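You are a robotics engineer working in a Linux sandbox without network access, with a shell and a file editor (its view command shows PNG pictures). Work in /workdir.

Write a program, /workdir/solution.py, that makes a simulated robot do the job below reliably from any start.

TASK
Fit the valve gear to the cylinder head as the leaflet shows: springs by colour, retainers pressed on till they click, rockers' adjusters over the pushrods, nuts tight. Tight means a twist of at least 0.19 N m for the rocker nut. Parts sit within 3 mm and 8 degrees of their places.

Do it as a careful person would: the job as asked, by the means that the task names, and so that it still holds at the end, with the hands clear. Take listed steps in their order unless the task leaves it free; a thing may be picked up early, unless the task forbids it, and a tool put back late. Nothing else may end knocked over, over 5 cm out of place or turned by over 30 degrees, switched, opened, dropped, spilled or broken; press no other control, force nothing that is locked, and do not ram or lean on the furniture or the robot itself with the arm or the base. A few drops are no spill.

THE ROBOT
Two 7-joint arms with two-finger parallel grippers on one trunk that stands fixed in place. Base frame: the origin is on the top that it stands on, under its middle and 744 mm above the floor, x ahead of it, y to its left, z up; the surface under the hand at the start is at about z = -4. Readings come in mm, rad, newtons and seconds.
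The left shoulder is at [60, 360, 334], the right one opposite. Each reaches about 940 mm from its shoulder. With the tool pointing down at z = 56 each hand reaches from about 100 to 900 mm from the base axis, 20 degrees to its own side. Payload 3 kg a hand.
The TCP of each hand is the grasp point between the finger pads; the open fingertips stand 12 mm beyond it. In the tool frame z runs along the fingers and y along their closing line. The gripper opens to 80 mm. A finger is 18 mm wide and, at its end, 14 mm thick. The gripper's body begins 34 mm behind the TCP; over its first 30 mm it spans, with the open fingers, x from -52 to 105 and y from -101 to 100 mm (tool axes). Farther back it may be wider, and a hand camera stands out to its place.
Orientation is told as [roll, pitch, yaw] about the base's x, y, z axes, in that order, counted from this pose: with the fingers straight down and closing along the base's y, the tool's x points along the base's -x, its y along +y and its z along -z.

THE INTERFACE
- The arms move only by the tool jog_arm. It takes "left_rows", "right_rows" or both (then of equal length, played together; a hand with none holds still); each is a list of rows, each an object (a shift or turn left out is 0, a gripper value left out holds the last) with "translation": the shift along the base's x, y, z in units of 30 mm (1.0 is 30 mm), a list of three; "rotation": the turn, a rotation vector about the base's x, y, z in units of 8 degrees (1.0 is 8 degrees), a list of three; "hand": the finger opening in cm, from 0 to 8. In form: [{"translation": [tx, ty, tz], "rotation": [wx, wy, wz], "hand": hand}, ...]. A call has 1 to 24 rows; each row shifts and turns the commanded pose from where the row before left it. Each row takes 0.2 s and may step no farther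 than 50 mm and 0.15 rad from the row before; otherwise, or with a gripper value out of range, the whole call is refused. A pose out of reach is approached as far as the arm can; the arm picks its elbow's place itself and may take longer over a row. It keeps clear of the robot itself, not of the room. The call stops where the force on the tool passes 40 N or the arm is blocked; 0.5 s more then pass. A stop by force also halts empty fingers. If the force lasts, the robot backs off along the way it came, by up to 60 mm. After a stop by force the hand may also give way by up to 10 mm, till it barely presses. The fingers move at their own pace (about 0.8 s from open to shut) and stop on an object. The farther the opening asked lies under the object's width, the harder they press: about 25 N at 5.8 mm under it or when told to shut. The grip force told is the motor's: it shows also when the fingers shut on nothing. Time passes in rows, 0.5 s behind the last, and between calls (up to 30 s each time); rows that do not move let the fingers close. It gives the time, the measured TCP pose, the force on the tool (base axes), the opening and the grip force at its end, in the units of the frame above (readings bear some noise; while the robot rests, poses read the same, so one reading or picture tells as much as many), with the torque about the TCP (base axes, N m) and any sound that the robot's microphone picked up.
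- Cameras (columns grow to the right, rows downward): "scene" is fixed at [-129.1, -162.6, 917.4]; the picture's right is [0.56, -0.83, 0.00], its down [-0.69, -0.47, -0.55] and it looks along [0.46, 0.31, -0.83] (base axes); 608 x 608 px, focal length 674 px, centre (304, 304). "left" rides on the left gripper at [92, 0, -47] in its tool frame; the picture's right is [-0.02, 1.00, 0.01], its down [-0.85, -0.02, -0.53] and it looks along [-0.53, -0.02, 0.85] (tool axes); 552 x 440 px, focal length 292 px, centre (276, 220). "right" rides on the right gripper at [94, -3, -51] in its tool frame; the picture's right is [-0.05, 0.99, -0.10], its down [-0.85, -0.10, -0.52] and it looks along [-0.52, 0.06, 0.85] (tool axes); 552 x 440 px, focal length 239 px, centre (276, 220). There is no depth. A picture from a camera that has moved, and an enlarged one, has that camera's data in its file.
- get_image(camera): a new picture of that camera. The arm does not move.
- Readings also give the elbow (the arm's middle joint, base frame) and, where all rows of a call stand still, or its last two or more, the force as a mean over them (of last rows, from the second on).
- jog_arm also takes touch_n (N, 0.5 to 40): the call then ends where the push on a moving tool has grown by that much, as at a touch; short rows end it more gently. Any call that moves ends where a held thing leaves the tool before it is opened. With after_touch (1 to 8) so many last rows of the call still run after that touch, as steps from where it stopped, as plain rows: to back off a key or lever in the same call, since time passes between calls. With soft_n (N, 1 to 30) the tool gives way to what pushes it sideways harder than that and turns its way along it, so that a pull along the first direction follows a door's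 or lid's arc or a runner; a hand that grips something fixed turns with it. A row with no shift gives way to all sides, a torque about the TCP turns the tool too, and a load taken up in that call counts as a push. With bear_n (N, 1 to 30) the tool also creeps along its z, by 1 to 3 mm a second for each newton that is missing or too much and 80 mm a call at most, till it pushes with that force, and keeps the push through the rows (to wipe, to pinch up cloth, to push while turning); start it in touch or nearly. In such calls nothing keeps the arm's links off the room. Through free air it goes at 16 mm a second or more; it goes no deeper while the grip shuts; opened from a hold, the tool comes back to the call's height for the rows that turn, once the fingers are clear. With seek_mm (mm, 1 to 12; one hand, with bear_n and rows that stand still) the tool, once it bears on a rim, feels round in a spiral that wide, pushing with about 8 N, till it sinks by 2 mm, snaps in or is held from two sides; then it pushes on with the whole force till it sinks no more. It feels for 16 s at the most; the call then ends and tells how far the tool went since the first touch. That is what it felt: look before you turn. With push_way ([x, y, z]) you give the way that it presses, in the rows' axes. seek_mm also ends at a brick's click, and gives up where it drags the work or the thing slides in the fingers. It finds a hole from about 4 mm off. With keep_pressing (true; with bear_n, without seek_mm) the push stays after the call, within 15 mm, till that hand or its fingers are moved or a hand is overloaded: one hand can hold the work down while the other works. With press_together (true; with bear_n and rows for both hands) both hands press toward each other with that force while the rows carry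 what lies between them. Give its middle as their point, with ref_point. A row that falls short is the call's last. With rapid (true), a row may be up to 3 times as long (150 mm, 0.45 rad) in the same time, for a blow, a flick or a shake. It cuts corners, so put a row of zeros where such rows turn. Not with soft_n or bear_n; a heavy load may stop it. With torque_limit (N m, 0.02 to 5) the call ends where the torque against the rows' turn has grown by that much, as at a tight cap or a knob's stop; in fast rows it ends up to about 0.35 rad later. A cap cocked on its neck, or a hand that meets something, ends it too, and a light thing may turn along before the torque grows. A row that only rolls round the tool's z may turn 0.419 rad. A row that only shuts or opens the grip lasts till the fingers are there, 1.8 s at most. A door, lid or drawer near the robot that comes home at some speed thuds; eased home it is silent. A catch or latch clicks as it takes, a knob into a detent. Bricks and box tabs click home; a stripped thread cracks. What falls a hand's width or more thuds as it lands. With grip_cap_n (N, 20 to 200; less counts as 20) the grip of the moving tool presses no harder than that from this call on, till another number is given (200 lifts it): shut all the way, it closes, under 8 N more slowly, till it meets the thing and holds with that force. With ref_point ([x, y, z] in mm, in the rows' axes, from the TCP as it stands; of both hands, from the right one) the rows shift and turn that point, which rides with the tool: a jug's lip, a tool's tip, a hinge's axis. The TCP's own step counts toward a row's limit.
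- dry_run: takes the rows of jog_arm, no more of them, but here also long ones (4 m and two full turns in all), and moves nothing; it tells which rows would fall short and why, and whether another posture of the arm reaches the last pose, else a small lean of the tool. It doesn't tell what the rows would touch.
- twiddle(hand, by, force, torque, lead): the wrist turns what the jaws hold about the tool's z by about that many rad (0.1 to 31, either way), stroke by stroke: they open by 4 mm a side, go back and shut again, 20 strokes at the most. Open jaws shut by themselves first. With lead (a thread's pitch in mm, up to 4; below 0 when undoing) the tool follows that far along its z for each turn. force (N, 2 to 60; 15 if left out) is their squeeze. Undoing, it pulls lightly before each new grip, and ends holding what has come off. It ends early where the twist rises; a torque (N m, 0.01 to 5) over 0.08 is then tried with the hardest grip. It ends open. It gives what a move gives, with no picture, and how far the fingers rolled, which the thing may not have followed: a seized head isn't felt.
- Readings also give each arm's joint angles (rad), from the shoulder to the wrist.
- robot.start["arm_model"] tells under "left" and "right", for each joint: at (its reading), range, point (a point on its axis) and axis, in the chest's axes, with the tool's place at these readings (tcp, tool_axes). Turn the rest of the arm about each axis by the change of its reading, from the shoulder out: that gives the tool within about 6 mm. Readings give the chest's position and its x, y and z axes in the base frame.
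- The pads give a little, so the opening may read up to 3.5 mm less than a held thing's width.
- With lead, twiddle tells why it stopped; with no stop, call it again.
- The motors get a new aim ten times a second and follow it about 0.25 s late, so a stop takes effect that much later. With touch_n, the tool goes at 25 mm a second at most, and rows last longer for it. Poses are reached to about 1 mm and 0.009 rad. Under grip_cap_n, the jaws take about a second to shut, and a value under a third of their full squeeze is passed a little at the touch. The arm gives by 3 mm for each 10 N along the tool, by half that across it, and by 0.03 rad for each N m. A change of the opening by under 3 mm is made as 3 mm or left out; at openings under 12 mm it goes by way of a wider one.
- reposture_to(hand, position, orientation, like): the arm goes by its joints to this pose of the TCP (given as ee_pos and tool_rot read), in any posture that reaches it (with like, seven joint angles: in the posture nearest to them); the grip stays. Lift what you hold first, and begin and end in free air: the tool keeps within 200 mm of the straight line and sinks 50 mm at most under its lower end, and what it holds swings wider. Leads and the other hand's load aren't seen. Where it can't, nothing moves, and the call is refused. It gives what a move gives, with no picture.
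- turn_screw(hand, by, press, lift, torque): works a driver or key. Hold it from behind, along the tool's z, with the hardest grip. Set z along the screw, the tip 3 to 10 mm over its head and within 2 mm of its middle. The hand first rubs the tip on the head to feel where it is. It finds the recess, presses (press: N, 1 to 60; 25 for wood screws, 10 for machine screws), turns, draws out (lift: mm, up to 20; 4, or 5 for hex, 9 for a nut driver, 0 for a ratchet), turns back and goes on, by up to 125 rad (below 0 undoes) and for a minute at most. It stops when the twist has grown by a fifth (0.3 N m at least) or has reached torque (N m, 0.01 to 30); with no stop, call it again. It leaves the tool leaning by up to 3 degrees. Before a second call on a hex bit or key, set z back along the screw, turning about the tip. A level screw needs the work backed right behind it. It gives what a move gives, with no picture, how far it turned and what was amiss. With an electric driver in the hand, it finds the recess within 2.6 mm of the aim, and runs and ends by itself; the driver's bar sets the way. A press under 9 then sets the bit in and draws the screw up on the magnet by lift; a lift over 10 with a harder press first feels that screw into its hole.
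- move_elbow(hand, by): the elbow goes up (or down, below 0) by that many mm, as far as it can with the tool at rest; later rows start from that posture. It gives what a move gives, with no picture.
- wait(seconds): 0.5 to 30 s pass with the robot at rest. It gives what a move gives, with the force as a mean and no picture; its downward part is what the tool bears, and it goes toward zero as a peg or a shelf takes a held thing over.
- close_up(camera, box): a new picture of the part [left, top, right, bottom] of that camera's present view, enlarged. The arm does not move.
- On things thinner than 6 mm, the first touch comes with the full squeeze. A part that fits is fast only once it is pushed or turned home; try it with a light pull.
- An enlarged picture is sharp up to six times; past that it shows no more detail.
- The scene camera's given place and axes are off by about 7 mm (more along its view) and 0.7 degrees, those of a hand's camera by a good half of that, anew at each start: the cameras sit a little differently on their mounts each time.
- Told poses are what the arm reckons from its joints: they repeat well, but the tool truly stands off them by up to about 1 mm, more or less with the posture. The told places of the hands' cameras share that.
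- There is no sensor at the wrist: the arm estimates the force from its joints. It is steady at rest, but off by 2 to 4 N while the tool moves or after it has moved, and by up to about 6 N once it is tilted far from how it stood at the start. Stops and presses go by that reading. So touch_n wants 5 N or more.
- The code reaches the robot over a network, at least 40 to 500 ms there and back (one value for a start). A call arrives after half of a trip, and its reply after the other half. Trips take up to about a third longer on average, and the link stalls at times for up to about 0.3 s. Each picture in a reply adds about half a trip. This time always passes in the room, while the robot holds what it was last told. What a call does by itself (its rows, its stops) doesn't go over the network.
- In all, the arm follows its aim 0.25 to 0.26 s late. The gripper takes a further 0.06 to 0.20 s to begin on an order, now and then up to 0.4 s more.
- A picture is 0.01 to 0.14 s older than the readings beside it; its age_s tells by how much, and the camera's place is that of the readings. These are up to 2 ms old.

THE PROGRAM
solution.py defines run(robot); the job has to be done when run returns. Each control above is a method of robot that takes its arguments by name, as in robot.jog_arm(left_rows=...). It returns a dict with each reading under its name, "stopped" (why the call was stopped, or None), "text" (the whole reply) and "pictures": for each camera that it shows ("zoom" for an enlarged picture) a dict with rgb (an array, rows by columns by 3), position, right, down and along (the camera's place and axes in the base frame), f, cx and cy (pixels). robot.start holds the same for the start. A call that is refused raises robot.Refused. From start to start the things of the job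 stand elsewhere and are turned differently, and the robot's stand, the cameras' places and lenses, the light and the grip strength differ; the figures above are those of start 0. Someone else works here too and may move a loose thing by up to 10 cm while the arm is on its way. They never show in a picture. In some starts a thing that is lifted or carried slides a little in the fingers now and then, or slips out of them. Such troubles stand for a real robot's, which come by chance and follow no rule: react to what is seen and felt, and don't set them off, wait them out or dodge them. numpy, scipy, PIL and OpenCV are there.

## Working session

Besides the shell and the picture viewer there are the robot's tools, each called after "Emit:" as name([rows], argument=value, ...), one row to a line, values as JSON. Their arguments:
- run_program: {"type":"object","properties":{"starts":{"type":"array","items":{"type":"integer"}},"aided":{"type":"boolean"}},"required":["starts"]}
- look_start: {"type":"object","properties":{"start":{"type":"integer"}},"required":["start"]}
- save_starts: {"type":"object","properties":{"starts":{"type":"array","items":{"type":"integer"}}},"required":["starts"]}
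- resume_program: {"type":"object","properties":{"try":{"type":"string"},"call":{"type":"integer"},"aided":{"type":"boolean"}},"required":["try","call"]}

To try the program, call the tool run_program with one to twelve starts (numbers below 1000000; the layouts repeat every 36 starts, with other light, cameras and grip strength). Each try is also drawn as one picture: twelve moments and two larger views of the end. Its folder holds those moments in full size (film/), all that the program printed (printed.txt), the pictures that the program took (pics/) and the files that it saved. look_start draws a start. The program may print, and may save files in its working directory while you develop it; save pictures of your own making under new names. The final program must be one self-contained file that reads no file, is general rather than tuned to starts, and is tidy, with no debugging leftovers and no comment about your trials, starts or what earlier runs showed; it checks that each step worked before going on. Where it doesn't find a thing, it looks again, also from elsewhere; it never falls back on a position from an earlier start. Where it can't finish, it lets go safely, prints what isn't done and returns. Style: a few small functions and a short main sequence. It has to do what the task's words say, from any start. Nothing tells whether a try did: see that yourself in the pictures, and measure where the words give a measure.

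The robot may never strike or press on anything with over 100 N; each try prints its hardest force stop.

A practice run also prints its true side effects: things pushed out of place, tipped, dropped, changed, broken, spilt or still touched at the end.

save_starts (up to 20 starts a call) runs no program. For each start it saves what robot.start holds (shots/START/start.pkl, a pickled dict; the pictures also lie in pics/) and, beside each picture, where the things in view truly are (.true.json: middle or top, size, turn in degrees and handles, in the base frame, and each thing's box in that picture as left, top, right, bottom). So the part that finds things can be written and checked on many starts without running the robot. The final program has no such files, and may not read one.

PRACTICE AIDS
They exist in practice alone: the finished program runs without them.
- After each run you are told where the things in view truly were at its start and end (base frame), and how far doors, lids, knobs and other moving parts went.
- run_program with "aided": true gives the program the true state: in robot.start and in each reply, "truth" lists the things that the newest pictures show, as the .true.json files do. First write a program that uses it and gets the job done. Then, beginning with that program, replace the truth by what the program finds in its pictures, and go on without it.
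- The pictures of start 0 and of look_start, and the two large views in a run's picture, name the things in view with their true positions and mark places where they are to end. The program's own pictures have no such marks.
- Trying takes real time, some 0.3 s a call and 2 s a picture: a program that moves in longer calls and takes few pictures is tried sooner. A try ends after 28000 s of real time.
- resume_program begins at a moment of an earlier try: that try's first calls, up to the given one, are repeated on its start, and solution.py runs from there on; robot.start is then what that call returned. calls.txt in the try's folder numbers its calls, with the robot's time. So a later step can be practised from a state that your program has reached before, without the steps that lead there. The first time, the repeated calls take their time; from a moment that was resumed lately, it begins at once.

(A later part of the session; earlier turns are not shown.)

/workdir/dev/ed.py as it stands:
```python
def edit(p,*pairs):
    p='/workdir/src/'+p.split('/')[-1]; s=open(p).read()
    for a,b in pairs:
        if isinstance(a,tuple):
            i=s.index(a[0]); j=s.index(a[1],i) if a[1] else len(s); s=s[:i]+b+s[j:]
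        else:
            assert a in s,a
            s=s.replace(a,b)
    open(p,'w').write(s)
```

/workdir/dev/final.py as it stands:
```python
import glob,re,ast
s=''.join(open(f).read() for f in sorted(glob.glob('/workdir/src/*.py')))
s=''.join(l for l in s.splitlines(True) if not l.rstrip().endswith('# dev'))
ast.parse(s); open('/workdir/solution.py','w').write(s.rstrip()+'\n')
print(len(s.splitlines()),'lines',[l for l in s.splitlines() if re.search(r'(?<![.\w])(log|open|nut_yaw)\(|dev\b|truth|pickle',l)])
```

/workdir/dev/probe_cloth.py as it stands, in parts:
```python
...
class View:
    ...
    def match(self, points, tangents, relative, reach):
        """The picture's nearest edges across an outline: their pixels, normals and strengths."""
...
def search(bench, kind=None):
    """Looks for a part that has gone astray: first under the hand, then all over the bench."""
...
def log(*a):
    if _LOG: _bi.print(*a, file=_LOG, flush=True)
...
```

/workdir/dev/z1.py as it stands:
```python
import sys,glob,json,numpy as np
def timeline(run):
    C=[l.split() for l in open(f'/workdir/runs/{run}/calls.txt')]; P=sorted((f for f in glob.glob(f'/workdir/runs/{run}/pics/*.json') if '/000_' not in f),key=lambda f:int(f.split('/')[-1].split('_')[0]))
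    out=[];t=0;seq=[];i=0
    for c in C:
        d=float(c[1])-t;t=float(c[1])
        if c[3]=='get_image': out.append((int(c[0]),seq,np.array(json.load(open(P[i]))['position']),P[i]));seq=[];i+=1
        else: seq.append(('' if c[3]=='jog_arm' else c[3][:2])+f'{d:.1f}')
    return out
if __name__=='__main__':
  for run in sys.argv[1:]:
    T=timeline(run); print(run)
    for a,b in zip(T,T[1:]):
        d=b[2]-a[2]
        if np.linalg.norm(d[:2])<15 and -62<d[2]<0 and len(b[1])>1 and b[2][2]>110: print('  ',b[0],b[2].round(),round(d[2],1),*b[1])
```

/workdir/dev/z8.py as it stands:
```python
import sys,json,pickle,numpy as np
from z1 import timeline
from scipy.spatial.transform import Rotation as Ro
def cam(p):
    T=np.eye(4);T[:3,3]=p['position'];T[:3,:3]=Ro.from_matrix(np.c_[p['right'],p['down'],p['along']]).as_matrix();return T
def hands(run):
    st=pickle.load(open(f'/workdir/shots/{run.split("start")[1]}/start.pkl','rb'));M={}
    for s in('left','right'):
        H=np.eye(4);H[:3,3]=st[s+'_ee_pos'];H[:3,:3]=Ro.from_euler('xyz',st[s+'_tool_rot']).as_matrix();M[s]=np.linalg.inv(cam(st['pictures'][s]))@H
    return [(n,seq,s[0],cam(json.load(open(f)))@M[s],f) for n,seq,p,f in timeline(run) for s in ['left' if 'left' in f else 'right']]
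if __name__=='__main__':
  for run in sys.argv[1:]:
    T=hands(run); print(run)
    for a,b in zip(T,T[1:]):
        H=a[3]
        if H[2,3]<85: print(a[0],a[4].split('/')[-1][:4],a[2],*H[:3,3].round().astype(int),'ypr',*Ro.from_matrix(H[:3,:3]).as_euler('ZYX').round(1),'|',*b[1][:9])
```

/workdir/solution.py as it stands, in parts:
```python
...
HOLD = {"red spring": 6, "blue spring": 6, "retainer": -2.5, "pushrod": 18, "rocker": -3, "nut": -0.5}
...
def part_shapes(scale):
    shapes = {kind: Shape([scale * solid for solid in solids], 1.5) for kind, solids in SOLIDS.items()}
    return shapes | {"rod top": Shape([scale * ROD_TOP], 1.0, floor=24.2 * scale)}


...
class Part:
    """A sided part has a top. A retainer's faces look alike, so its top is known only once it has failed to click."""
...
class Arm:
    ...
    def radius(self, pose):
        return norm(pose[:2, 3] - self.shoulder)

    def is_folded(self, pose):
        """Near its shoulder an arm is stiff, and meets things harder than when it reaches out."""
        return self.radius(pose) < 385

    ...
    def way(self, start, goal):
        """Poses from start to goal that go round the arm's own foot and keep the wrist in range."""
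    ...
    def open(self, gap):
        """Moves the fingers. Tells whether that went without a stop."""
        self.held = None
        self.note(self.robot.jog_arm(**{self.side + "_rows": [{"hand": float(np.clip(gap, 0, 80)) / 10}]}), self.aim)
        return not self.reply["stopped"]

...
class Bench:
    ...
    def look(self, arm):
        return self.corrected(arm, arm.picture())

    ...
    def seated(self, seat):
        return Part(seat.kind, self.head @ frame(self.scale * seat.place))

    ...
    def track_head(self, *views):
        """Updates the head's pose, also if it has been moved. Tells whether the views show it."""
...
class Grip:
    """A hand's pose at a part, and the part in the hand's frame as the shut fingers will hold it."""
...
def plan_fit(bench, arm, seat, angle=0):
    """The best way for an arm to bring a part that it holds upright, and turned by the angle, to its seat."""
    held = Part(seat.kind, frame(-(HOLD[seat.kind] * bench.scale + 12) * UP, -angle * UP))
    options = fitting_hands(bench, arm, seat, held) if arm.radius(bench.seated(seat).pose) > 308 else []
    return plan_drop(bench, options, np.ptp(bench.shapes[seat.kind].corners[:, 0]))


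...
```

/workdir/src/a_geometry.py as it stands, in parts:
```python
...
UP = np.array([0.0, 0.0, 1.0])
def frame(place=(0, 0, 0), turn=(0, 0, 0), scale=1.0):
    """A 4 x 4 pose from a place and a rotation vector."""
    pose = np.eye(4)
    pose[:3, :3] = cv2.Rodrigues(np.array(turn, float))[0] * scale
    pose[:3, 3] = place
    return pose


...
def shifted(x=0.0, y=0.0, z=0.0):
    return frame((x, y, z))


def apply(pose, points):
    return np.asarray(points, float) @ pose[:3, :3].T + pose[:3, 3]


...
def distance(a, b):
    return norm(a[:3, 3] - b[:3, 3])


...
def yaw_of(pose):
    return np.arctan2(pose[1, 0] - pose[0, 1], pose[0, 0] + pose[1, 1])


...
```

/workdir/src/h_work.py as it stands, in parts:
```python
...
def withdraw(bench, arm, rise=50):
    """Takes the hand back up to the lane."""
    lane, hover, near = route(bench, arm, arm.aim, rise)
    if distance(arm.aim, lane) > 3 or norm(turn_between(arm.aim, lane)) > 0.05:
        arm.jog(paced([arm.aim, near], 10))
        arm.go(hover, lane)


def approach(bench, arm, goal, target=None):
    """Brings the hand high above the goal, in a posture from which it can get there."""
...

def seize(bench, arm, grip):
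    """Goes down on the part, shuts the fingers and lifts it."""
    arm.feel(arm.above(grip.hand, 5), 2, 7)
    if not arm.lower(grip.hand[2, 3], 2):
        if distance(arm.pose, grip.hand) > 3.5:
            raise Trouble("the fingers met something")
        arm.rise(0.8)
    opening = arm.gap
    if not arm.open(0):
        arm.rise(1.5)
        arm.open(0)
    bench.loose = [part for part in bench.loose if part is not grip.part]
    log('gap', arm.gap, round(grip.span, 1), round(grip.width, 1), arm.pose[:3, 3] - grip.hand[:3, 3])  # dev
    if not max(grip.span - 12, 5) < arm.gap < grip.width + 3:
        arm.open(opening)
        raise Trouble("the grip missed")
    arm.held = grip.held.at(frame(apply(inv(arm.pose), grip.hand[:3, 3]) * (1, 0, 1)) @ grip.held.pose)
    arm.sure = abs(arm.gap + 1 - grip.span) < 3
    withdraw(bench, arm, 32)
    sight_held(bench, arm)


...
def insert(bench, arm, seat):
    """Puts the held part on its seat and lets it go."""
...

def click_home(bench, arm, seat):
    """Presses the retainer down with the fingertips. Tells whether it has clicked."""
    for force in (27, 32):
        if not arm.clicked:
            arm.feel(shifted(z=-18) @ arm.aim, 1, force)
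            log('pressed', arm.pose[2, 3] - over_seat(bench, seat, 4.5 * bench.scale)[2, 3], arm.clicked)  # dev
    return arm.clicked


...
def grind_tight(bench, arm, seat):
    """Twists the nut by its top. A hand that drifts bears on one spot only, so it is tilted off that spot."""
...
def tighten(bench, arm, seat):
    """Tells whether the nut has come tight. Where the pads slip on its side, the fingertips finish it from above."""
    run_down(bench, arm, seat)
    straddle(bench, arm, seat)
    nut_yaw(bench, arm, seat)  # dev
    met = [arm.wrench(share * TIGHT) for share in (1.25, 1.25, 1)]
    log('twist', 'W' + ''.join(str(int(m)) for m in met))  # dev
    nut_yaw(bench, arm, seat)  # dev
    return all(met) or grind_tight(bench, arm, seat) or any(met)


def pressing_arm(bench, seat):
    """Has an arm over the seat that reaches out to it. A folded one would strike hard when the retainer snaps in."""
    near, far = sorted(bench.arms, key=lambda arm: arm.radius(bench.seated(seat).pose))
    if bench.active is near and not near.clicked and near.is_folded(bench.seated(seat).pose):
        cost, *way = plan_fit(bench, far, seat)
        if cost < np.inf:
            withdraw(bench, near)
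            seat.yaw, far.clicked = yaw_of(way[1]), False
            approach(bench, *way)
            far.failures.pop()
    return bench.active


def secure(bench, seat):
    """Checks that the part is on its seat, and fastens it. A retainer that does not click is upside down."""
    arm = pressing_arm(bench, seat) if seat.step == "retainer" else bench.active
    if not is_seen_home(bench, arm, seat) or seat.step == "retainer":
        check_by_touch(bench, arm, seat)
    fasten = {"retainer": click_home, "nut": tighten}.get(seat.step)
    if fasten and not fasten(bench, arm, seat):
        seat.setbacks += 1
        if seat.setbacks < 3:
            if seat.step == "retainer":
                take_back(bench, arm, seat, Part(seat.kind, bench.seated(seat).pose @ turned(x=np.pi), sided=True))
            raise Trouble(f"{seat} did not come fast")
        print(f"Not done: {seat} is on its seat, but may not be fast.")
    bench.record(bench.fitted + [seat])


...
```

```bash
cd /workdir; cmp solution.py dev/final_v2.py && echo tidy; uptime; cd dev; python3 - <<'E'
from z8 import *
for run in ('059_start139','059_start110','059_start116','059_start127'):
    T=hands(run); print(run)
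    C=[l.split() for l in open(f'/workdir/runs/{run}/calls.txt')]
    last=T[-1][0]; t=[float(c[1]) for c in C]
    tail=[('' if c[3]=='jog_arm' else c[3][:2])+f'{t[i]-t[i-1]:.1f}' for i,c in enumerate(C) if int(c[0])>last]
    for a,seq in zip(T,[b[1] for b in T[1:]]+[tail]):
        if any(s.startswith('tw') for s in seq):
            k=max(i for i,s in enumerate(seq) if s.startswith('tw'))
            if len(seq)-k>6:
                H=a[3]; r=np.hypot(H[0,3]-60,H[1,3]-(360 if a[2]=='l' else -360))
                print(' ',a[0],a[2],H[:3,3].round(),'r',round(r),'|',*seq[k:k+14],'||',*seq[k+14:])
E
```

```text
tidy
 12:55:41 up 1 day, 20:04,  0 users,  load average: 0.12, 0.06, 0.01
059_start139
  1150 r [ 319. -109.  154.] r 360 | tw12.0 0.9 0.9 1.4 2.0 1.3 1.2 1.3 3.3 1.1 1.1 1.1 3.2 1.3 || 1.3 2.1 0.9 3.8 4.1 dr0.2 1.0
  1253 r [ 332. -156.  154.] r 340 | tw12.1 0.9 0.9 1.2 3.1 1.2 1.3 1.1 2.9 1.1 1.5 1.3 1.4 1.1 || 0.9 1.2 1.1 0.9 3.6 0.9 2.9 1.9 1.2 0.9 2.9 3.9 1.5 1.3 3.2 1.1 1.2 2.9 3.9 1.5 1.4 2.9 3.5 1.5 1.3 2.9 4.3 1.6 1.9 2.9 1.9 1.1 0.9 2.9 2.3 1.1 1.0 2.9 1.9 1.1 1.3 2.9 2.3 1.2 0.9 2.9 2.4 1.1 0.9 2.9 2.3 1.2 2.1 0.9 6.2 4.7 dr0.3 1.0
  1393 r [ 345. -202.  155.] r 326 | tw11.8 0.9 1.0 1.3 3.6 1.1 1.1 1.4 3.3 1.1 1.5 1.3 2.2 1.1 || 1.1 1.1 1.1 0.9 3.6 1.0 2.9 4.1 1.5 1.3 3.2 4.3 1.5 1.3 2.9 3.1 1.6 1.9 2.9 4.1 1.1 1.0 2.9 4.1 1.5 1.3 3.0 3.1 1.5 1.9 2.9 2.1 1.1 0.9 2.9 4.1 1.5 1.3 3.0 1.9 1.1 2.2 0.9 4.8 4.5 dr0.3 1.1
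  1545 r [ 359. -248.  154.] r 319 | tw12.0 0.9 0.9 1.3 2.0 1.1 1.2 1.1 1.3 1.1 0.9 1.4 1.3 1.1 || 0.9 2.2 0.9 3.7 re2.2
059_start110
  987 r [286. 215. 170.] r 618 | tw12.6 1.2 1.4 1.7 2.6 1.4 1.1 1.6 3.6 1.4 1.4 1.6 3.2 1.4 || 1.4 2.3 2.4 3.7 re1.7 re1.9 re1.7 4.0 re1.5 re2.4 re1.8 re1.4 re1.5 dr0.6 1.2
  1073 r [285. 162. 169.] r 568 | tw12.8 1.2 1.2 1.5 5.1 1.9 1.7 1.4 1.7 1.4 1.2 1.7 3.9 1.5 || 1.7 1.5 1.5 1.2 3.5 1.1 3.2 2.8 1.3 1.2 3.2 4.5 1.8 1.5 3.2 4.2 1.8 2.2 3.2 3.8 1.8 1.6 3.2 2.0 1.4 1.3 3.1 4.2 1.7 2.3 3.2 1.9 1.5 2.3 2.1 3.2 re1.8 re1.8 re1.7 5.8 2.5 re2.2 re1.8 re2.0 re2.4 5.8 re1.7 re1.6 re1.6 dr0.5 1.8
  1192 l [286. 109. 167.] r 337 | tw13.0 1.2 1.1 1.6 1.7 1.4 1.3 1.6 2.4 1.4 1.1 1.4 3.5 1.6 || 1.5 2.4 1.2 4.0 5.7 3.0 dr0.5 2.9
  1516 r [284.  56. 170.] r 473 | tw12.3 1.2 1.2 1.5 2.9 1.3 1.4 1.6 3.0 1.6 1.4 1.3 1.8 1.4 || 1.1 2.4 1.6 5.7 2.6 re2.3 re2.2 re1.9
059_start116
  734 l [301. 123. 173.] r 337 | tw11.7 0.8 0.7 1.0 1.2 1.0 0.7 1.2 1.3 1.1 0.8 1.0 1.1 1.6 || 0.8 1.9 0.8 4.2 3.1 re1.2 re1.1 dr0.1 1.3
  808 l [297.  68. 173.] r 376 | tw12.8 0.7 0.8 1.2 1.1 1.0 0.8 1.2 3.9 1.0 1.4 1.1 1.1 1.0 || 0.8 0.9 1.0 0.8 3.2 0.8 2.8 3.6 1.0 1.0 2.7 1.7 1.0 0.8 2.7 4.4 1.0 2.0 0.7 3.5 1.7 dr0.1 1.0
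  898 l [293.  12. 173.] r 419 | tw11.6 0.8 0.7 1.2 1.6 1.4 0.8 0.9 1.7 1.0 0.7 1.2 2.4 1.0 || 0.9 2.0 0.8 8.5 4.8 re1.8 re1.6 re2.0 2.8 re1.3 dr0.1 2.0
  1002 r [290. -42. 173.] r 392 | tw11.7 0.8 0.8 1.1 1.4 1.0 0.8 1.1 1.2 0.9 0.8 1.2 1.1 0.9 || 0.8 1.9 0.8 5.4 1.9 re2.0 re1.5
059_start127
  832 l [322. 112. 158.] r 360 | tw13.1 1.1 1.0 1.4 3.9 1.4 1.6 1.5 1.6 1.2 1.1 1.2 4.3 2.2 || 1.7 1.2 1.2 1.1 3.9 1.0 3.0 2.1 1.2 1.0 3.1 2.9 1.3 1.1 3.0 1.9 1.2 2.2 1.0 4.0 4.2 dr0.4 2.3
  919 l [315.  64. 157.] r 391 | tw11.4 1.0 1.0 1.3 1.5 1.2 1.1 1.4 3.1 1.2 1.2 1.5 2.3 1.3 || 1.3 2.3 1.0 3.6 4.2 dr0.4 1.2
  996 l [308.  15. 158.] r 425 | tw12.7 1.1 1.0 1.4 4.2 1.5 1.6 1.3 1.7 1.2 1.0 1.5 3.8 1.3 || 1.6 1.3 1.4 1.1 3.2 1.0 3.0 2.3 1.2 1.1 3.0 2.0 1.3 1.0 3.1 4.4 1.6 2.0 3.0 3.9 1.7 1.4 3.0 3.7 1.6 1.5 3.0 3.8 1.7 2.1 3.2 4.5 1.7 1.4 3.1 4.0 1.7 1.4 3.1 4.6 1.6 2.1 3.1 3.4 1.6 1.5 3.0 3.7 1.6 1.4 3.1 3.8 1.2 2.2 1.1 2.8 3.6 dr0.4 2.3
  1122 l [302. -35. 158.] r 463 | tw11.7 1.1 1.0 1.5 4.4 1.3 1.5 1.4 1.6 1.2 1.1 1.2 1.6 1.4 || 1.0 2.2 1.2 5.1 re2.1
```

```bash
cd /workdir/dev; python3 - <<'E'
from z8 import *
for k in (109,113,120,133,134,141):
    run=f'059_start{k}'; T=hands(run)
    C=[l.split() for l in open(f'/workdir/runs/{run}/calls.txt')]
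    last=T[-1][0]; t=[float(c[1]) for c in C]
    tail=[('' if c[3]=='jog_arm' else c[3][:2])+f'{t[i]-t[i-1]:.1f}' for i,c in enumerate(C) if int(c[0])>last]
    for a,seq in zip(T,[b[1] for b in T[1:]]+[tail]):
        if any(s.startswith('tw') for s in seq):
            j=max(i for i,s in enumerate(seq) if s.startswith('tw'))
            if sum(1 for s in seq[j+14:] if s[0].isdigit())>14:
                H=a[3]; r=np.hypot(H[0,3]-60,H[1,3]-(360 if a[2]=='l' else -360))
                print(k,a[0],a[2],'r',round(r),'||',*seq[j+19:j+70])
E
cd ..; python3 - <<'E'
import glob,re,numpy as np
rows=[]
for f in sorted(glob.glob('runs/0[3-5]*/log.txt')):
    L=open(f).read().split('\n')
    for i,l in enumerate(L):
        if re.match(r'twist S?\(',l):
            J=[x for x in L[max(i-6,0):i] if ' jog ' in x][-4:]
            out=[]
            for x in J:
                m=re.search(r'jog (\w) t=\S+ (\{.*?\})? ?\[([^\]]*)\] \[[^\]]*\] F\[([^\]]*)\]',x); p=np.array(eval(m[3])); F=eval(m[4]); s=re.search(r'stopped.*',x)
                out.append(f"{p[2]:.1f}/{F[2]:.0f}"+(('T' if 'torque' in s[0] else ' !!'+s[0][28:100]) if s else ''))
            r=np.hypot(p[0]-60,p[1]-(360 if m[1]=='l' else -360)); rows.append((round(r),f[5:-8],out))
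rows.sort(key=lambda r:r[:2]); seen={}
for r in rows:
    seen[r[1],r[0]//8]=seen.get((r[1],r[0]//8),0)+1
    if seen[r[1],r[0]//8]<=1 or any('!!' in o for o in r[2]): print(*r[:2],*r[2])
print(len(rows))
E
```

```text
109 1119 r r 569 || 1.0 2.8 3.8 1.5 1.3 2.9 3.8 1.5 1.3 2.9 3.5 1.5 1.9 2.9 3.6 1.6 1.4 2.9 3.5 1.5 1.3 2.9 4.1 1.5 1.9 2.9 4.7 1.5 1.3 2.9 4.9 1.5 1.3 2.9 3.9 1.5 1.9 2.9 3.5 1.5 1.4 2.9 5.1 1.5 1.3 2.9 4.5 1.6 2.1 1.9 3.9
120 965 l r 423 || 1.1 3.0 3.8 1.7 1.4 3.1 2.3 1.2 1.1 3.0 3.6 1.6 2.0 3.1 4.2 1.7 1.4 3.0 3.3 1.6 1.5 3.0 2.4 1.2 1.5 3.0 3.5 1.3 2.4 1.1 2.9 1.6 re1.6 re1.6 dr0.3 1.1
133 1219 r r 624 || 0.9 2.9 3.7 1.5 1.3 3.0 3.7 1.5 1.4 2.9 3.2 1.2 1.5 2.9 3.8 1.5 1.3 3.0 3.3 1.5 1.4 2.9 3.7 1.6 1.9 3.0 1.7 1.1 0.9 3.0 1.8 1.1 2.1 2.3 4.6 5.6 1.7 re2.2 re2.1 re1.6 re1.8 re2.2 5.5 re1.4 re1.4 re1.4 dr0.2 1.5
134 1107 l r 543 || 0.8 2.7 3.2 1.4 1.1 2.8 4.2 1.4 1.1 2.8 4.2 1.3 1.8 2.8 3.1 1.4 1.2 2.8 4.4 1.4 1.2 2.7 4.2 1.4 1.8 2.7 3.8 1.4 1.2 2.7 3.4 1.4 1.1 2.8 2.8 1.0 1.5 2.8 3.0 1.0 0.8 2.7 3.8 1.4 1.2 2.7 3.6 1.4 1.9 1.6 4.9
141 1135 l r 600 || 0.7 2.8 3.9 1.0 1.0 2.8 3.5 1.4 1.2 2.8 2.5 0.9 1.4 2.8 3.8 1.4 1.1 2.8 2.6 1.0 1.9 1.8 4.8 re1.5
321 042_start64 136.2/1 133.9/22 134.2/1T 138.7/-0
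324 044_start39 144.8/0 142.5/18 142.5/27 147.4/0
325 044_start39 145.9/1 142.5/22 142.9/6 !!: the force on the tool passed its limit at 42 N (the readings are from  148.0/-0
325 044_start39 145.4/1 142.7/22 142.8/1 !!: the force on the tool passed its limit at 59 N (the readings are from  147.2/-0
333 041_start36 135.3/2 133.2/21 133.0/28 137.7/-0
336 041_start38 150.1/2 147.0/22 147.2/21 153.0/1
336 041_start43 136.7/0 134.0/23 134.3/26 139.8/1
343 046_start51 151.7/2 149.2/21 149.3/24 154.2/1
344 046_start51 152.3/2 149.1/21 149.0/25 154.3/1
346 046_start56 138.2/-2 135.5/19 135.9/1T 140.3/-2
353 044_start53 145.2/3 143.0/20 143.2/24 147.7/1
355 041_start41 154.9/-0 152.4/21 152.3/24 158.1/1
360 046_start55 140.1/1 137.8/19 137.9/24 142.2/-0
369 047_start59 144.7/-1 142.6/20 142.3/14T 146.9/1
372 044_start39 145.4/2 142.5/22 142.4/25 148.1/-0
426 046_start55 140.7/-0 137.9/20 138.0/28 142.5/0
431 044_start52 134.5/-0 131.1/20 131.0/27 135.2/-2
432 044_start52 134.3/-0 131.1/19 131.2/26 135.5/-2
434 044_start52 134.5/-0 131.2/21 131.4/12 !!): the force on the tool passed its limit at 40 N (the readings are from 135.9/-1
435 047_start57 140.7/3 137.5/22 137.6/28 142.4/2
471 046_start51 152.3/-1 149.9/20 149.8/19 155.4/-1
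472 046_start51 152.6/0 149.7/19 149.7/24 154.6/0
485 044_start65 137.6/-4 134.5/16 134.4/21 139.1/-2
499 042_start71 140.3/2 137.6/19 137.8/27 141.1/1
504 046_start42 153.3/1 151.1/17 150.8/23 156.2/0
512 046_start45 150.8/0 148.6/15 148.4/24 153.1/1
513 044_start65 136.9/-3 134.7/14 134.4/24 138.0/-3
588 041_start36 135.5/-1 133.3/14 133.3/25 136.7/1
613 041_start43 136.1/-2 133.7/12 133.7/19 136.8/-1
667 044_start53 145.8/1 143.1/15 143.0/22 145.1/0
678 041_start36 136.5/0 133.3/16 133.5/21 136.5/1
702 041_start43 136.4/-1 133.7/12 133.6/21 135.8/-1
704 041_start43 136.4/-0 133.7/13 133.9/2T 138.4/-1
263
```

```bash
cd /workdir; for r in 061_start139 062_start139 059_start139 059_start109 059_start113 059_start141; do echo $r $(find runs/$r -type f -printf '%TH:%TM\n' | sort | sed -n '1p;$p') $(tail -1 runs/$r/calls.txt); done; tail -1 runs/061_start139/log.txt; tail -1 runs/062_start139/log.txt; grep -h -o -E "#[0-9]+ (jog|twi) . t=[0-9.]+ (\{'[a-z_]*)?.*passed its limit at [0-9]+ N" runs/04[1-9]*/log.txt | sed -E "s/#[0-9]+ //; s/t=[0-9.]+//; s/\] \[[^]]*\] F/] F/; s/Tz[^ ]* //; s/\(.* hand\): the force on the tool passed its limit//" | cut -c1-150
```

```text
061_start139 00:00 12:00 366 812.8 s close_up
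062_start139 00:00 12:47 65 138.7 s jog_arm
059_start139 00:00 11:28 1567 3618.6 s reposture_to
059_start109 00:00 08:59 1356 3115.4 s reposture_to
059_start113 00:00 08:21 1060 2254.2 s reposture_to
059_start141 00:00 09:17 1181 2419.2 s reposture_to
cpu 415.092774192
cpu 2.543847509
jog l  {'touch_n': 6} [312.6, 154.8, 95.5] F[1.4, -0.6, 3.9] g24.6/26.0 stops so far: 1, the hardest at 43 N stopped in row 16  at 43 N
jog r   [378.9, -195.2, 37.1] F[-5.7, -0.6, 3.0] g35.2/0.0 stops so far: 1, the hardest at 40 N stopped in row 1  at 40 N
jog l  {'torque_limit': 0.2672727272727273} [261.0, 103.5, 142.9] F[-1.6, -0.4, 6.0] g16.8/0.0 stops so far: 1, the hardest at 42 N stopped in row 6  
jog l  {'torque_limit': 0.25581818181818183} [260.7, 103.4, 142.8] F[0.8, -1.5, 1.0] g17.0/0.0 stops so far: 2, the hardest at 59 N stopped in row 6  
jog l  {'torque_limit': 0.2329090909090909} [322.0, 14.1, 131.4] F[-4.5, 1.9, 11.6] g16.1/0.2 stops so far: 1, the hardest at 40 N stopped in row 12  
jog l  {'touch_n': 6} [311.4, -256.2, 110.9] F[-1.0, -0.3, 2.6] g12.6/0.1 stops so far: 1, the hardest at 40 N stopped in row 17  at 40 N
jog r  {'bear_n': 9, 'seek_mm': 3} [308.8, -69.4, 104.8] F[0.5, -1.2, -0.7] g19.1/27.2 the right tool went since the first touch: [-1.2, 1.1, 0.0] sto
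jog r  {'touch_n': 6} [292.6, 97.4, 110.5] F[0.9, 0.7, 0.2] g19.1/30.9 stops so far: 1, the hardest at 40 N stopped in row 1  at 40 N
jog l  {'touch_n': 6} [265.0, 3.5, 116.2] F[-0.2, -1.3, 1.6] g20.6/33.4 stops so far: 1, the hardest at 43 N stopped in row 3  at 43 N
jog r  {'touch_n': 6} [301.0, -110.1, 135.7] F[-0.5, -0.5, -0.1] g16.1/0.0 stops so far: 1, the hardest at 40 N stopped in row 8  at 40 N
```

```bash
cd /workdir/dev; export OMP_NUM_THREADS=1 OPENBLAS_NUM_THREADS=1; python3 - <<'E'
from ed import edit
s=open('/workdir/src/h_work.py').read()
old=s[s.index('def pressing_arm'):s.index('def secure')]
new='''def pressing_arm(bench, seat):
    """Has an arm over the seat that reaches out to it. A folded one would strike hard when the part gives way."""
    near, far = sorted(bench.arms, key=lambda arm: arm.radius(bench.seated(seat).pose))
    if bench.active is near and near.is_folded(bench.seated(seat).pose):
        cost, *way = plan_fit(bench, far, seat)
        if cost < np.inf:
            withdraw(bench, near)
            seat.yaw, far.clicked = yaw_of(way[1]), False
            approach(bench, *way)
            far.failures.pop()
            bench.track_head(bench.look(far))
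    return bench.active


'''
edit('h_work.py',(old,''),('def click_home(',new+'def click_home('),
 ('all(met) or grind_tight(bench, arm, seat) or any(met)','all(met) or grind_tight(bench, pressing_arm(bench, seat), seat) or any(met)'),
 ('if seat.step == "retainer" else bench.active','if seat.step == "retainer" and not bench.active.clicked else bench.active'),
 ('def seize(','''def has_purchase(bench, arm, grip):
    """Whether fingers that have stopped short still reach far enough down the part's sides."""
    top = apply(grip.part.pose, bench.shapes[grip.part.kind].solids[0])[:, 2].max()
    return distance(arm.pose, grip.hand) <= np.clip(top - apply(arm.pose, -12 * UP)[2], 3.5, 6)


def seize('''),
 ('if distance(arm.pose, grip.hand) > 3.5:','if not has_purchase(bench, arm, grip):'))
E
cd ..; python3 dev/final.py; cp solution.py dev/final_v3.py; diff dev/final_v2.py dev/final_v3.py; grep -n "def apply" -A4 src/a_geometry.py
python3 - <<'E'
import sys; sys.path.insert(0,'/workdir')
from solution import *
from types import SimpleNamespace as N
b=N(shapes=part_shapes(0.93),scale=0.93)
for kind in b.shapes:
    if kind in HOLD:
        p=Part(kind,frame((500,-500,20))); g=Grip(b,p,frame((500,-500,20+HOLD[kind]*0.93+12)),0)
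        print(kind,[d for d in np.arange(3,8,0.5).tolist() if has_purchase(b,N(pose=shifted(z=d)@g.hand),g)])
E
python3 dev/mk.py - - "(seat.step, seat.station) in (('rocker', 0), ('rocker', 1), ('nut', 1))"; echo "Arm.wrench = lambda self, torque: False" >> solution.py
```

```text
1882 lines ['    def open(self, gap):']
1488a1489,1494
> def has_purchase(bench, arm, grip):
>     """Whether fingers that have stopped short still reach far enough down the part's sides."""
>     top = apply(grip.part.pose, bench.shapes[grip.part.kind].solids[0])[:, 2].max()
>     return distance(arm.pose, grip.hand) <= np.clip(top - apply(arm.pose, -12 * UP)[2], 3.5, 6)
> 
> 
1493c1499
<         if distance(arm.pose, grip.hand) > 3.5:
---
>         if not has_purchase(bench, arm, grip):
1705a1712,1725
> def pressing_arm(bench, seat):
>     """Has an arm over the seat that reaches out to it. A folded one would strike hard when the part gives way."""
>     near, far = sorted(bench.arms, key=lambda arm: arm.radius(bench.seated(seat).pose))
>     if bench.active is near and near.is_folded(bench.seated(seat).pose):
>         cost, *way = plan_fit(bench, far, seat)
>         if cost < np.inf:
>             withdraw(bench, near)
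>             seat.yaw, far.clicked = yaw_of(way[1]), False
>             approach(bench, *way)
>             far.failures.pop()
>             bench.track_head(bench.look(far))
>     return bench.active
> 
> 
1751,1764c1771
<     return all(met) or grind_tight(bench, arm, seat) or any(met)
< 
< 
< def pressing_arm(bench, seat):
<     """Has an arm over the seat that reaches out to it. A folded one would strike hard when the retainer snaps in."""
<     near, far = sorted(bench.arms, key=lambda arm: arm.radius(bench.seated(seat).pose))
<     if bench.active is near and not near.clicked and near.is_folded(bench.seated(seat).pose):
<         cost, *way = plan_fit(bench, far, seat)
<         if cost < np.inf:
<             withdraw(bench, near)
<             seat.yaw, far.clicked = yaw_of(way[1]), False
<             approach(bench, *way)
<             far.failures.pop()
<     return bench.active
---
>     return all(met) or grind_tight(bench, pressing_arm(bench, seat), seat) or any(met)
1769c1776
<     arm = pressing_arm(bench, seat) if seat.step == "retainer" else bench.active
---
>     arm = pressing_arm(bench, seat) if seat.step == "retainer" and not bench.active.clicked else bench.active
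39:def apply(pose, points):
40-    return np.asarray(points, float) @ pose[:3, :3].T + pose[:3, 3]
41-
42-
43-def unit(vector):
red spring [3.0, 3.5, 4.0, 4.5, 5.0]
blue spring [3.0, 3.5, 4.0, 4.5, 5.0]
retainer [3.0, 3.5]
pushrod [3.0, 3.5, 4.0, 4.5, 5.0, 5.5, 6.0]
rocker [3.0, 3.5, 4.0, 4.5, 5.0, 5.5]
nut [3.0, 3.5, 4.0]
LINT name nut_yaw
LINT global grind_tight nut_yaw
LINT global tighten nut_yaw
```

Emit:
run_program(starts=[139,116], aided=true)

```text
start 139: the program ran to its end; ended at 736 s after 293 calls; force stops 0; side effects: none; picture: runs/063_start139/film.png
truly, at the start (base frame, mm): cylinder head middle [339.0, -179.0, 64.0], turned -75.0 degrees; red valve spring middle [347.0, -4.0, 26.0], turned -75.0 degrees; pushrod middle [423.0, 36.0, 46.0], turned -143.0 degrees; rocker arm middle [533.0, -572.0, 9.0], turned 105.0 degrees; blue valve spring middle [293.0, 168.0, 26.0], turned -98.0 degrees; pushrod middle [409.0, 80.0, 46.0], turned -155.0 degrees; rocker arm middle [506.0, -497.0, 20.0], turned -134.0 degrees; blue valve spring middle [327.0, 73.0, 26.0], turned -99.0 degrees; pushrod middle [394.0, 124.0, 46.0], turned 162.0 degrees; rocker arm middle [245.0, -363.0, 9.0], turned 32.0 degrees; red valve spring middle [359.0, 45.0, 26.0], turned -137.0 degrees; pushrod middle [379.0, 168.0, 46.0], turned -169.0 degrees; rocker arm middle [223.0, -283.0, 8.0], turned 157.0 degrees; spring retainer middle [104.0, 203.0, 3.0], turned 62.0 degrees; rocker nut middle [373.0, -350.0, 18.0], turned -6.0 degrees; spring retainer middle [182.0, 111.0, 14.0], turned 21.0 degrees
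truly, at the end (base frame, mm): cylinder head middle [340.0, -180.0, 64.0], turned -75.0 degrees; red valve spring middle [347.0, -4.0, 26.0], turned -75.0 degrees; pushrod middle [423.0, 36.0, 46.0], turned -143.0 degrees; rocker arm middle [333.0, -157.0, 100.0], turned -75.0 degrees; blue valve spring middle [293.0, 168.0, 26.0], turned -98.0 degrees; pushrod middle [409.0, 80.0, 46.0], turned -155.0 degrees; rocker arm middle [319.0, -111.0, 100.0], turned -74.0 degrees; blue valve spring middle [327.0, 73.0, 26.0], turned -99.0 degrees; pushrod middle [394.0, 124.0, 46.0], turned 162.0 degrees; rocker arm middle [245.0, -363.0, 9.0], turned 32.0 degrees; red valve spring middle [359.0, 45.0, 26.0], turned -137.0 degrees; pushrod middle [379.0, 168.0, 46.0], turned -169.0 degrees; rocker arm middle [223.0, -283.0, 8.0], turned 157.0 degrees; spring retainer middle [104.0, 203.0, 3.0], turned 62.0 degrees; rocker nut middle [373.0, -350.0, 18.0], turned -6.0 degrees; spring retainer middle [182.0, 111.0, 14.0], turned 21.0 degrees

start 116: the program ran to its end; ended at 657 s after 283 calls; force stops 0; side effects: none; picture: runs/063_start116/film.png
truly, at the start (base frame, mm): cylinder head middle [296.0, 40.0, 73.0], turned -94.0 degrees; red valve spring middle [373.0, 227.0, 29.0], turned 178.0 degrees; pushrod middle [454.0, 222.0, 53.0], turned -38.0 degrees; rocker arm middle [195.0, -22.0, 24.0], turned 143.0 degrees; blue valve spring middle [354.0, 302.0, 29.0], turned -22.0 degrees; pushrod middle [445.0, 275.0, 53.0], turned -170.0 degrees; rocker arm middle [178.0, -237.0, 24.0], turned -57.0 degrees; blue valve spring middle [345.0, 256.0, 29.0], turned 148.0 degrees; pushrod middle [437.0, 328.0, 53.0], turned -89.0 degrees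; rocker arm middle [367.0, -150.0, 24.0], turned -106.0 degrees; red valve spring middle [350.0, 393.0, 29.0], turned -143.0 degrees; pushrod middle [428.0, 380.0, 53.0], turned 154.0 degrees; rocker arm middle [335.0, -342.0, 24.0], turned -177.0 degrees; spring retainer middle [273.0, 395.0, 16.0], turned -16.0 degrees; rocker nut middle [199.0, -85.0, 21.0], turned 38.0 degrees; spring retainer middle [289.0, 343.0, 16.0], turned 165.0 degrees
truly, at the end (base frame, mm): cylinder head middle [297.0, 41.0, 73.0], turned -94.0 degrees; red valve spring middle [373.0, 228.0, 29.0], turned 178.0 degrees; pushrod middle [454.0, 223.0, 53.0], turned -38.0 degrees; rocker arm middle [195.0, -21.0, 24.0], turned 143.0 degrees; blue valve spring middle [354.0, 302.0, 29.0], turned -22.0 degrees; pushrod middle [446.0, 275.0, 53.0], turned -170.0 degrees; rocker arm middle [179.0, -236.0, 24.0], turned -57.0 degrees; blue valve spring middle [345.0, 256.0, 29.0], turned 148.0 degrees; pushrod middle [437.0, 328.0, 53.0], turned -89.0 degrees; rocker arm middle [300.0, 124.0, 115.0], turned -94.0 degrees; red valve spring middle [350.0, 393.0, 29.0], turned -143.0 degrees; pushrod middle [429.0, 381.0, 53.0], turned 154.0 degrees; rocker arm middle [296.0, 69.0, 115.0], turned -95.0 degrees; spring retainer middle [273.0, 395.0, 16.0], turned -16.0 degrees; rocker nut middle [199.0, -84.0, 21.0], turned 38.0 degrees; spring retainer middle [289.0, 343.0, 16.0], turned 165.0 degrees
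```

```bash
cd /workdir; cp dev/final_v2.py solution.py; for k in 139 116; do r=$(ls -d runs/*_start$k | tail -1); echo $r; grep -E "^(=====|PICK|PRINT|gap|twist|NUT|top|Traceback|.*Error)|passed its limit" $r/log.txt | cut -c1-200; awk '/^twist W/{p=1} p' $r/log.txt | grep -E "^head|torque_limit|get_image" | cut -c1-210; done
```

```text
runs/063_start139
===== red spring 1 call 77 t 161.8
===== rocker 1 call 77 t 161.8
PICK rocker 1 right [ 505.69 -496.7    18.45] lean 0.0 hand z [0. 0. 1.] gap 31 held [-0.01 -0.   -9.22] 0.0
gap 17.9 18.6 18.7 [-0.51  0.55 -0.64]
===== rocker 2 call 119 t 270.7
PICK rocker 2 right [ 532.46 -572.35    7.45] lean 0.02 hand z [0. 0. 1.] gap 31 held [-0.01  0.   -9.22] 0.0
gap 17.9 18.6 19.0 [-0.28  0.42  4.74]
===== nut 2 call 157 t 339.6
PICK nut 2 right [ 381.29 -493.14   18.13] lean 0.0 hand z [0. 0. 1.] gap 35 held [  0.     0.   -11.54] 0.0
gap 21.8 23.4 23.3 [ 0.24 -0.37  0.77]
NUT
twist W000
NUT
top [-0.17 -0.47  0.84]
twist S(-0.8,-1.1)
NUT
twist (-1.2,-1.2)
NUT
twist (1.0,-2.0)
NUT
twist S(-0.6,-0.9)
NUT
twist (0.1,-1.2)
NUT
twist (1.1,-0.8)
NUT
twist (0.2,-1.4)
NUT
twist (0.7,-0.9)
NUT
twist S(0.4,-0.5)
NUT
  #241 get_image l
head [ 338.22 -179.08   51.92] -1.3001 0.54
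  #247 jog l t=648.0 {'torque_limit': 0.273} [331.5, -157.4, 135.4] [-0.007, 0.0, 0.166] F[-0.5, 1.6, 4.2] Tz-0.11 g16.7/0.2 stopped in row 8 (left hand): the torque grew by the amount asked; the commanded pose
  #252 jog l t=658.0 {'torque_limit': 0.2672727272727273} [331.3, -158.0, 134.8] [0.002, 0.002, -0.253] F[-3.8, 1.9, 20.8] Tz-0.12 g16.9/0.9
  #257 jog l t=667.7 {'torque_limit': 0.2615454545454546} [332.8, -158.4, 134.9] [0.003, 0.005, -0.387] F[-1.7, 3.0, 21.6] Tz-0.03 g16.7/0.1
  #262 jog l t=677.0 {'torque_limit': 0.25581818181818183} [331.2, -157.3, 135.6] [0.0, 0.01, 0.155] F[1.0, 1.9, 0.6] Tz-0.14 g16.7/0.3 stopped in row 8 (left hand): the torque grew by the amount asked; the com
  #267 jog l t=685.8 {'torque_limit': 0.2500909090909091} [332.7, -157.5, 135.0] [0.002, 0.016, -0.264] F[-4.1, 5.2, 22.5] Tz-0.16 g17.1/1.6
  #272 jog l t=695.8 {'torque_limit': 0.24436363636363634} [333.3, -157.0, 135.0] [-0.005, 0.019, -0.386] F[-2.3, 2.8, 19.0] Tz-0.22 g16.7/0.0
  #277 jog l t=705.8 {'torque_limit': 0.23863636363636365} [333.2, -157.1, 135.1] [-0.007, 0.012, -0.131] F[-1.5, 1.8, 17.4] Tz-0.01 g17.1/1.4
  #282 jog l t=716.3 {'torque_limit': 0.2329090909090909} [332.6, -157.1, 135.0] [-0.011, 0.024, -0.26] F[-3.1, 3.3, 23.0] Tz-0.03 g17.1/1.5
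  #287 jog l t=724.6 {'torque_limit': 0.22718181818181818} [332.4, -156.5, 135.6] [-0.007, 0.03, -0.068] F[0.6, 0.3, 4.2] Tz-0.13 g16.7/0.5 stopped in row 7 (left hand): the torque grew by the amount asked; the
runs/063_start116
===== red spring 1 call 78 t 144.8
===== rocker 1 call 78 t 144.8
PICK rocker 1 left [ 367.06 -150.87   20.88] lean 0.07 hand z [-0.04  0.01  1.  ] gap 34 held [ 0.01  0.   -8.8 ] 0.0
gap 21.1 21.3 21.5 [0.19 0.27 0.33]
===== rocker 2 call 109 t 228.2
PICK rocker 2 left [ 336.26 -342.29   20.09] lean 0.11 hand z [-0.    0.07  1.  ] gap 35 held [-0.01  0.   -8.8 ] 0.0
gap 21.1 21.3 21.6 [-0.07 -0.02 -0.11]
===== nut 2 call 143 t 287.2
PICK nut 2 left [ 255.27 -212.61   20.54] lean 0.0 hand z [0. 0. 1.] gap 39 held [ -0.     0.   -11.47] 0.0
gap 25.3 26.9 26.9 [0.12 0.75 0.36]
NUT
twist W000
NUT
top [ 0.04 -0.05  0.16]
twist (-3.6,0.1)
NUT
twist (0.2,-2.4)
NUT
twist (-0.8,-1.2)
NUT
twist (0.6,-1.2)
NUT
twist (-0.8,-0.6)
NUT
twist (0.6,-1.2)
NUT
twist S(0.1,-0.8)
NUT
twist S(0.9,0.3)
NUT
twist (0.7,-0.9)
NUT
twist (-1.7,0.1)
NUT
twist S(0.2,-0.2)
NUT
  #218 get_image r
head [294.42  40.21  60.06] -1.6373 0.58
  #224 jog r t=550.9 {'torque_limit': 0.273} [299.6, 67.5, 153.4] [-0.003, -0.002, 2.679] F[3.8, -6.1, 18.3] Tz0.26 g19.5/2.3
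  #229 jog r t=559.9 {'torque_limit': 0.2672727272727273} [297.0, 70.9, 153.1] [0.005, 0.0, 2.55] F[-3.3, 0.3, 21.1] Tz0.15 g18.3/0.1
  #234 jog r t=570.5 {'torque_limit': 0.2615454545454546} [297.0, 69.6, 153.1] [0.004, 0.012, 2.417] F[-1.3, -3.6, 22.0] Tz0.19 g18.8/0.5
  #239 jog r t=581.8 {'torque_limit': 0.25581818181818183} [295.7, 69.7, 153.2] [0.003, 0.013, 2.674] F[-2.7, -2.8, 20.7] Tz0.15 g18.3/0.1
  #244 jog r t=591.4 {'torque_limit': 0.2500909090909091} [297.6, 68.8, 153.0] [0.005, 0.018, 2.55] F[-0.7, -6.3, 24.0] Tz0.14 g18.8/0.1
  #249 jog r t=601.5 {'torque_limit': 0.24436363636363634} [296.1, 69.5, 153.0] [0.0, 0.016, 2.412] F[-5.8, -2.0, 21.8] Tz0.28 g19.0/1.0
  #254 jog r t=611.0 {'torque_limit': 0.23863636363636365} [295.8, 69.9, 153.6] [0.005, 0.024, 2.826] F[0.0, 0.3, 0.4] Tz0.04 g18.6/0.1 stopped in row 11 (right hand): the torque grew by the amount asked; the c
  #259 jog r t=617.7 {'torque_limit': 0.2329090909090909} [295.5, 68.4, 153.7] [0.005, 0.026, 2.85] F[-1.8, 0.1, 1.6] Tz0.17 g18.3/0.0 stopped in row 6 (right hand): the torque grew by the amount asked; the com
  #264 jog r t=626.6 {'torque_limit': 0.22718181818181818} [296.2, 69.6, 153.1] [-0.002, 0.016, 2.417] F[-2.5, -2.8, 19.2] Tz0.22 g19.0/1.0
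  #269 jog r t=636.2 {'torque_limit': 0.22145454545454543} [298.5, 68.4, 153.1] [-0.005, 0.035, 2.676] F[1.2, -9.0, 23.5] Tz0.09 g19.5/2.1
  #274 jog r t=643.2 {'torque_limit': 0.21572727272727274} [296.8, 68.3, 153.8] [0.003, 0.023, 2.918] F[-0.4, -0.1, 2.0] Tz0.06 g18.3/0.0 stopped in row 6 (right hand): the torque grew by the amount asked; the 
```

```bash
cd /workdir; python3 dev/final.py; cmp solution.py dev/final_v3.py && echo "solution = v3"; python3 - <<'E'
tested=open('runs/063_start139/solution.py').read().split('# ======== dev recorder')[0]
tested=''.join(l for l in tested.splitlines(True) if not l.rstrip().endswith('# dev')).rstrip()
print('same as the tested source:', tested==open('solution.py').read().rstrip())
E
mkdir -p /tmp/alone && cp solution.py /tmp/alone/ && (cd /tmp/alone && python3 -c "import solution; print(solution.run)"); grep -n -i -E "\blog\(|nut_yaw|truth|pickle|imwrite|# dev|trial|earlier run|start [0-9]|wrench = " solution.py; grep -n -E "^(import|from) " solution.py; wc -l solution.py
```

```text
1882 lines ['    def open(self, gap):']
solution = v3
same as the tested source: True
<function run at 0x7f74e3ee0360>
222:    r, g, b = np.moveaxis(np.log((rgb + 10) / 150), -1, 0)
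510:    r, g, b = np.log(view.rgb + 25).transpose(2, 0, 1)
6:import contextlib
7:import copy
8:import heapq
9:import itertools
11:import cv2
12:import numpy as np
13:from numpy.linalg import inv, norm
14:from scipy import ndimage
15:from scipy.spatial import ConvexHull, cKDTree
16:from scipy.spatial.transform import Rotation
1882 solution.py
```

View /workdir/runs/063_start139/end.png

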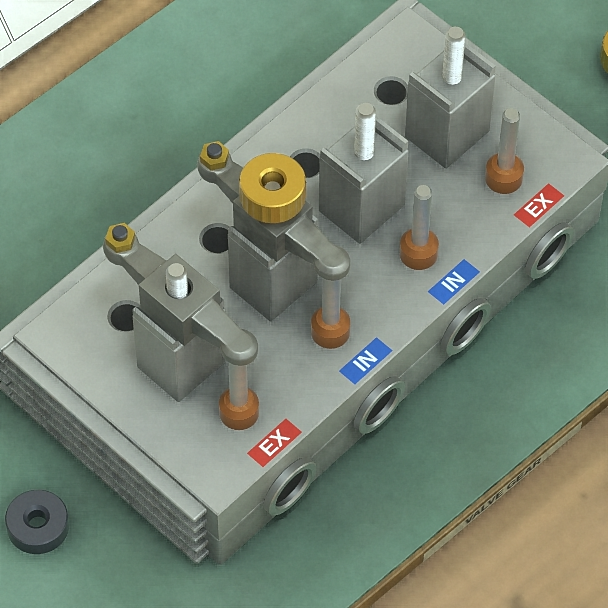

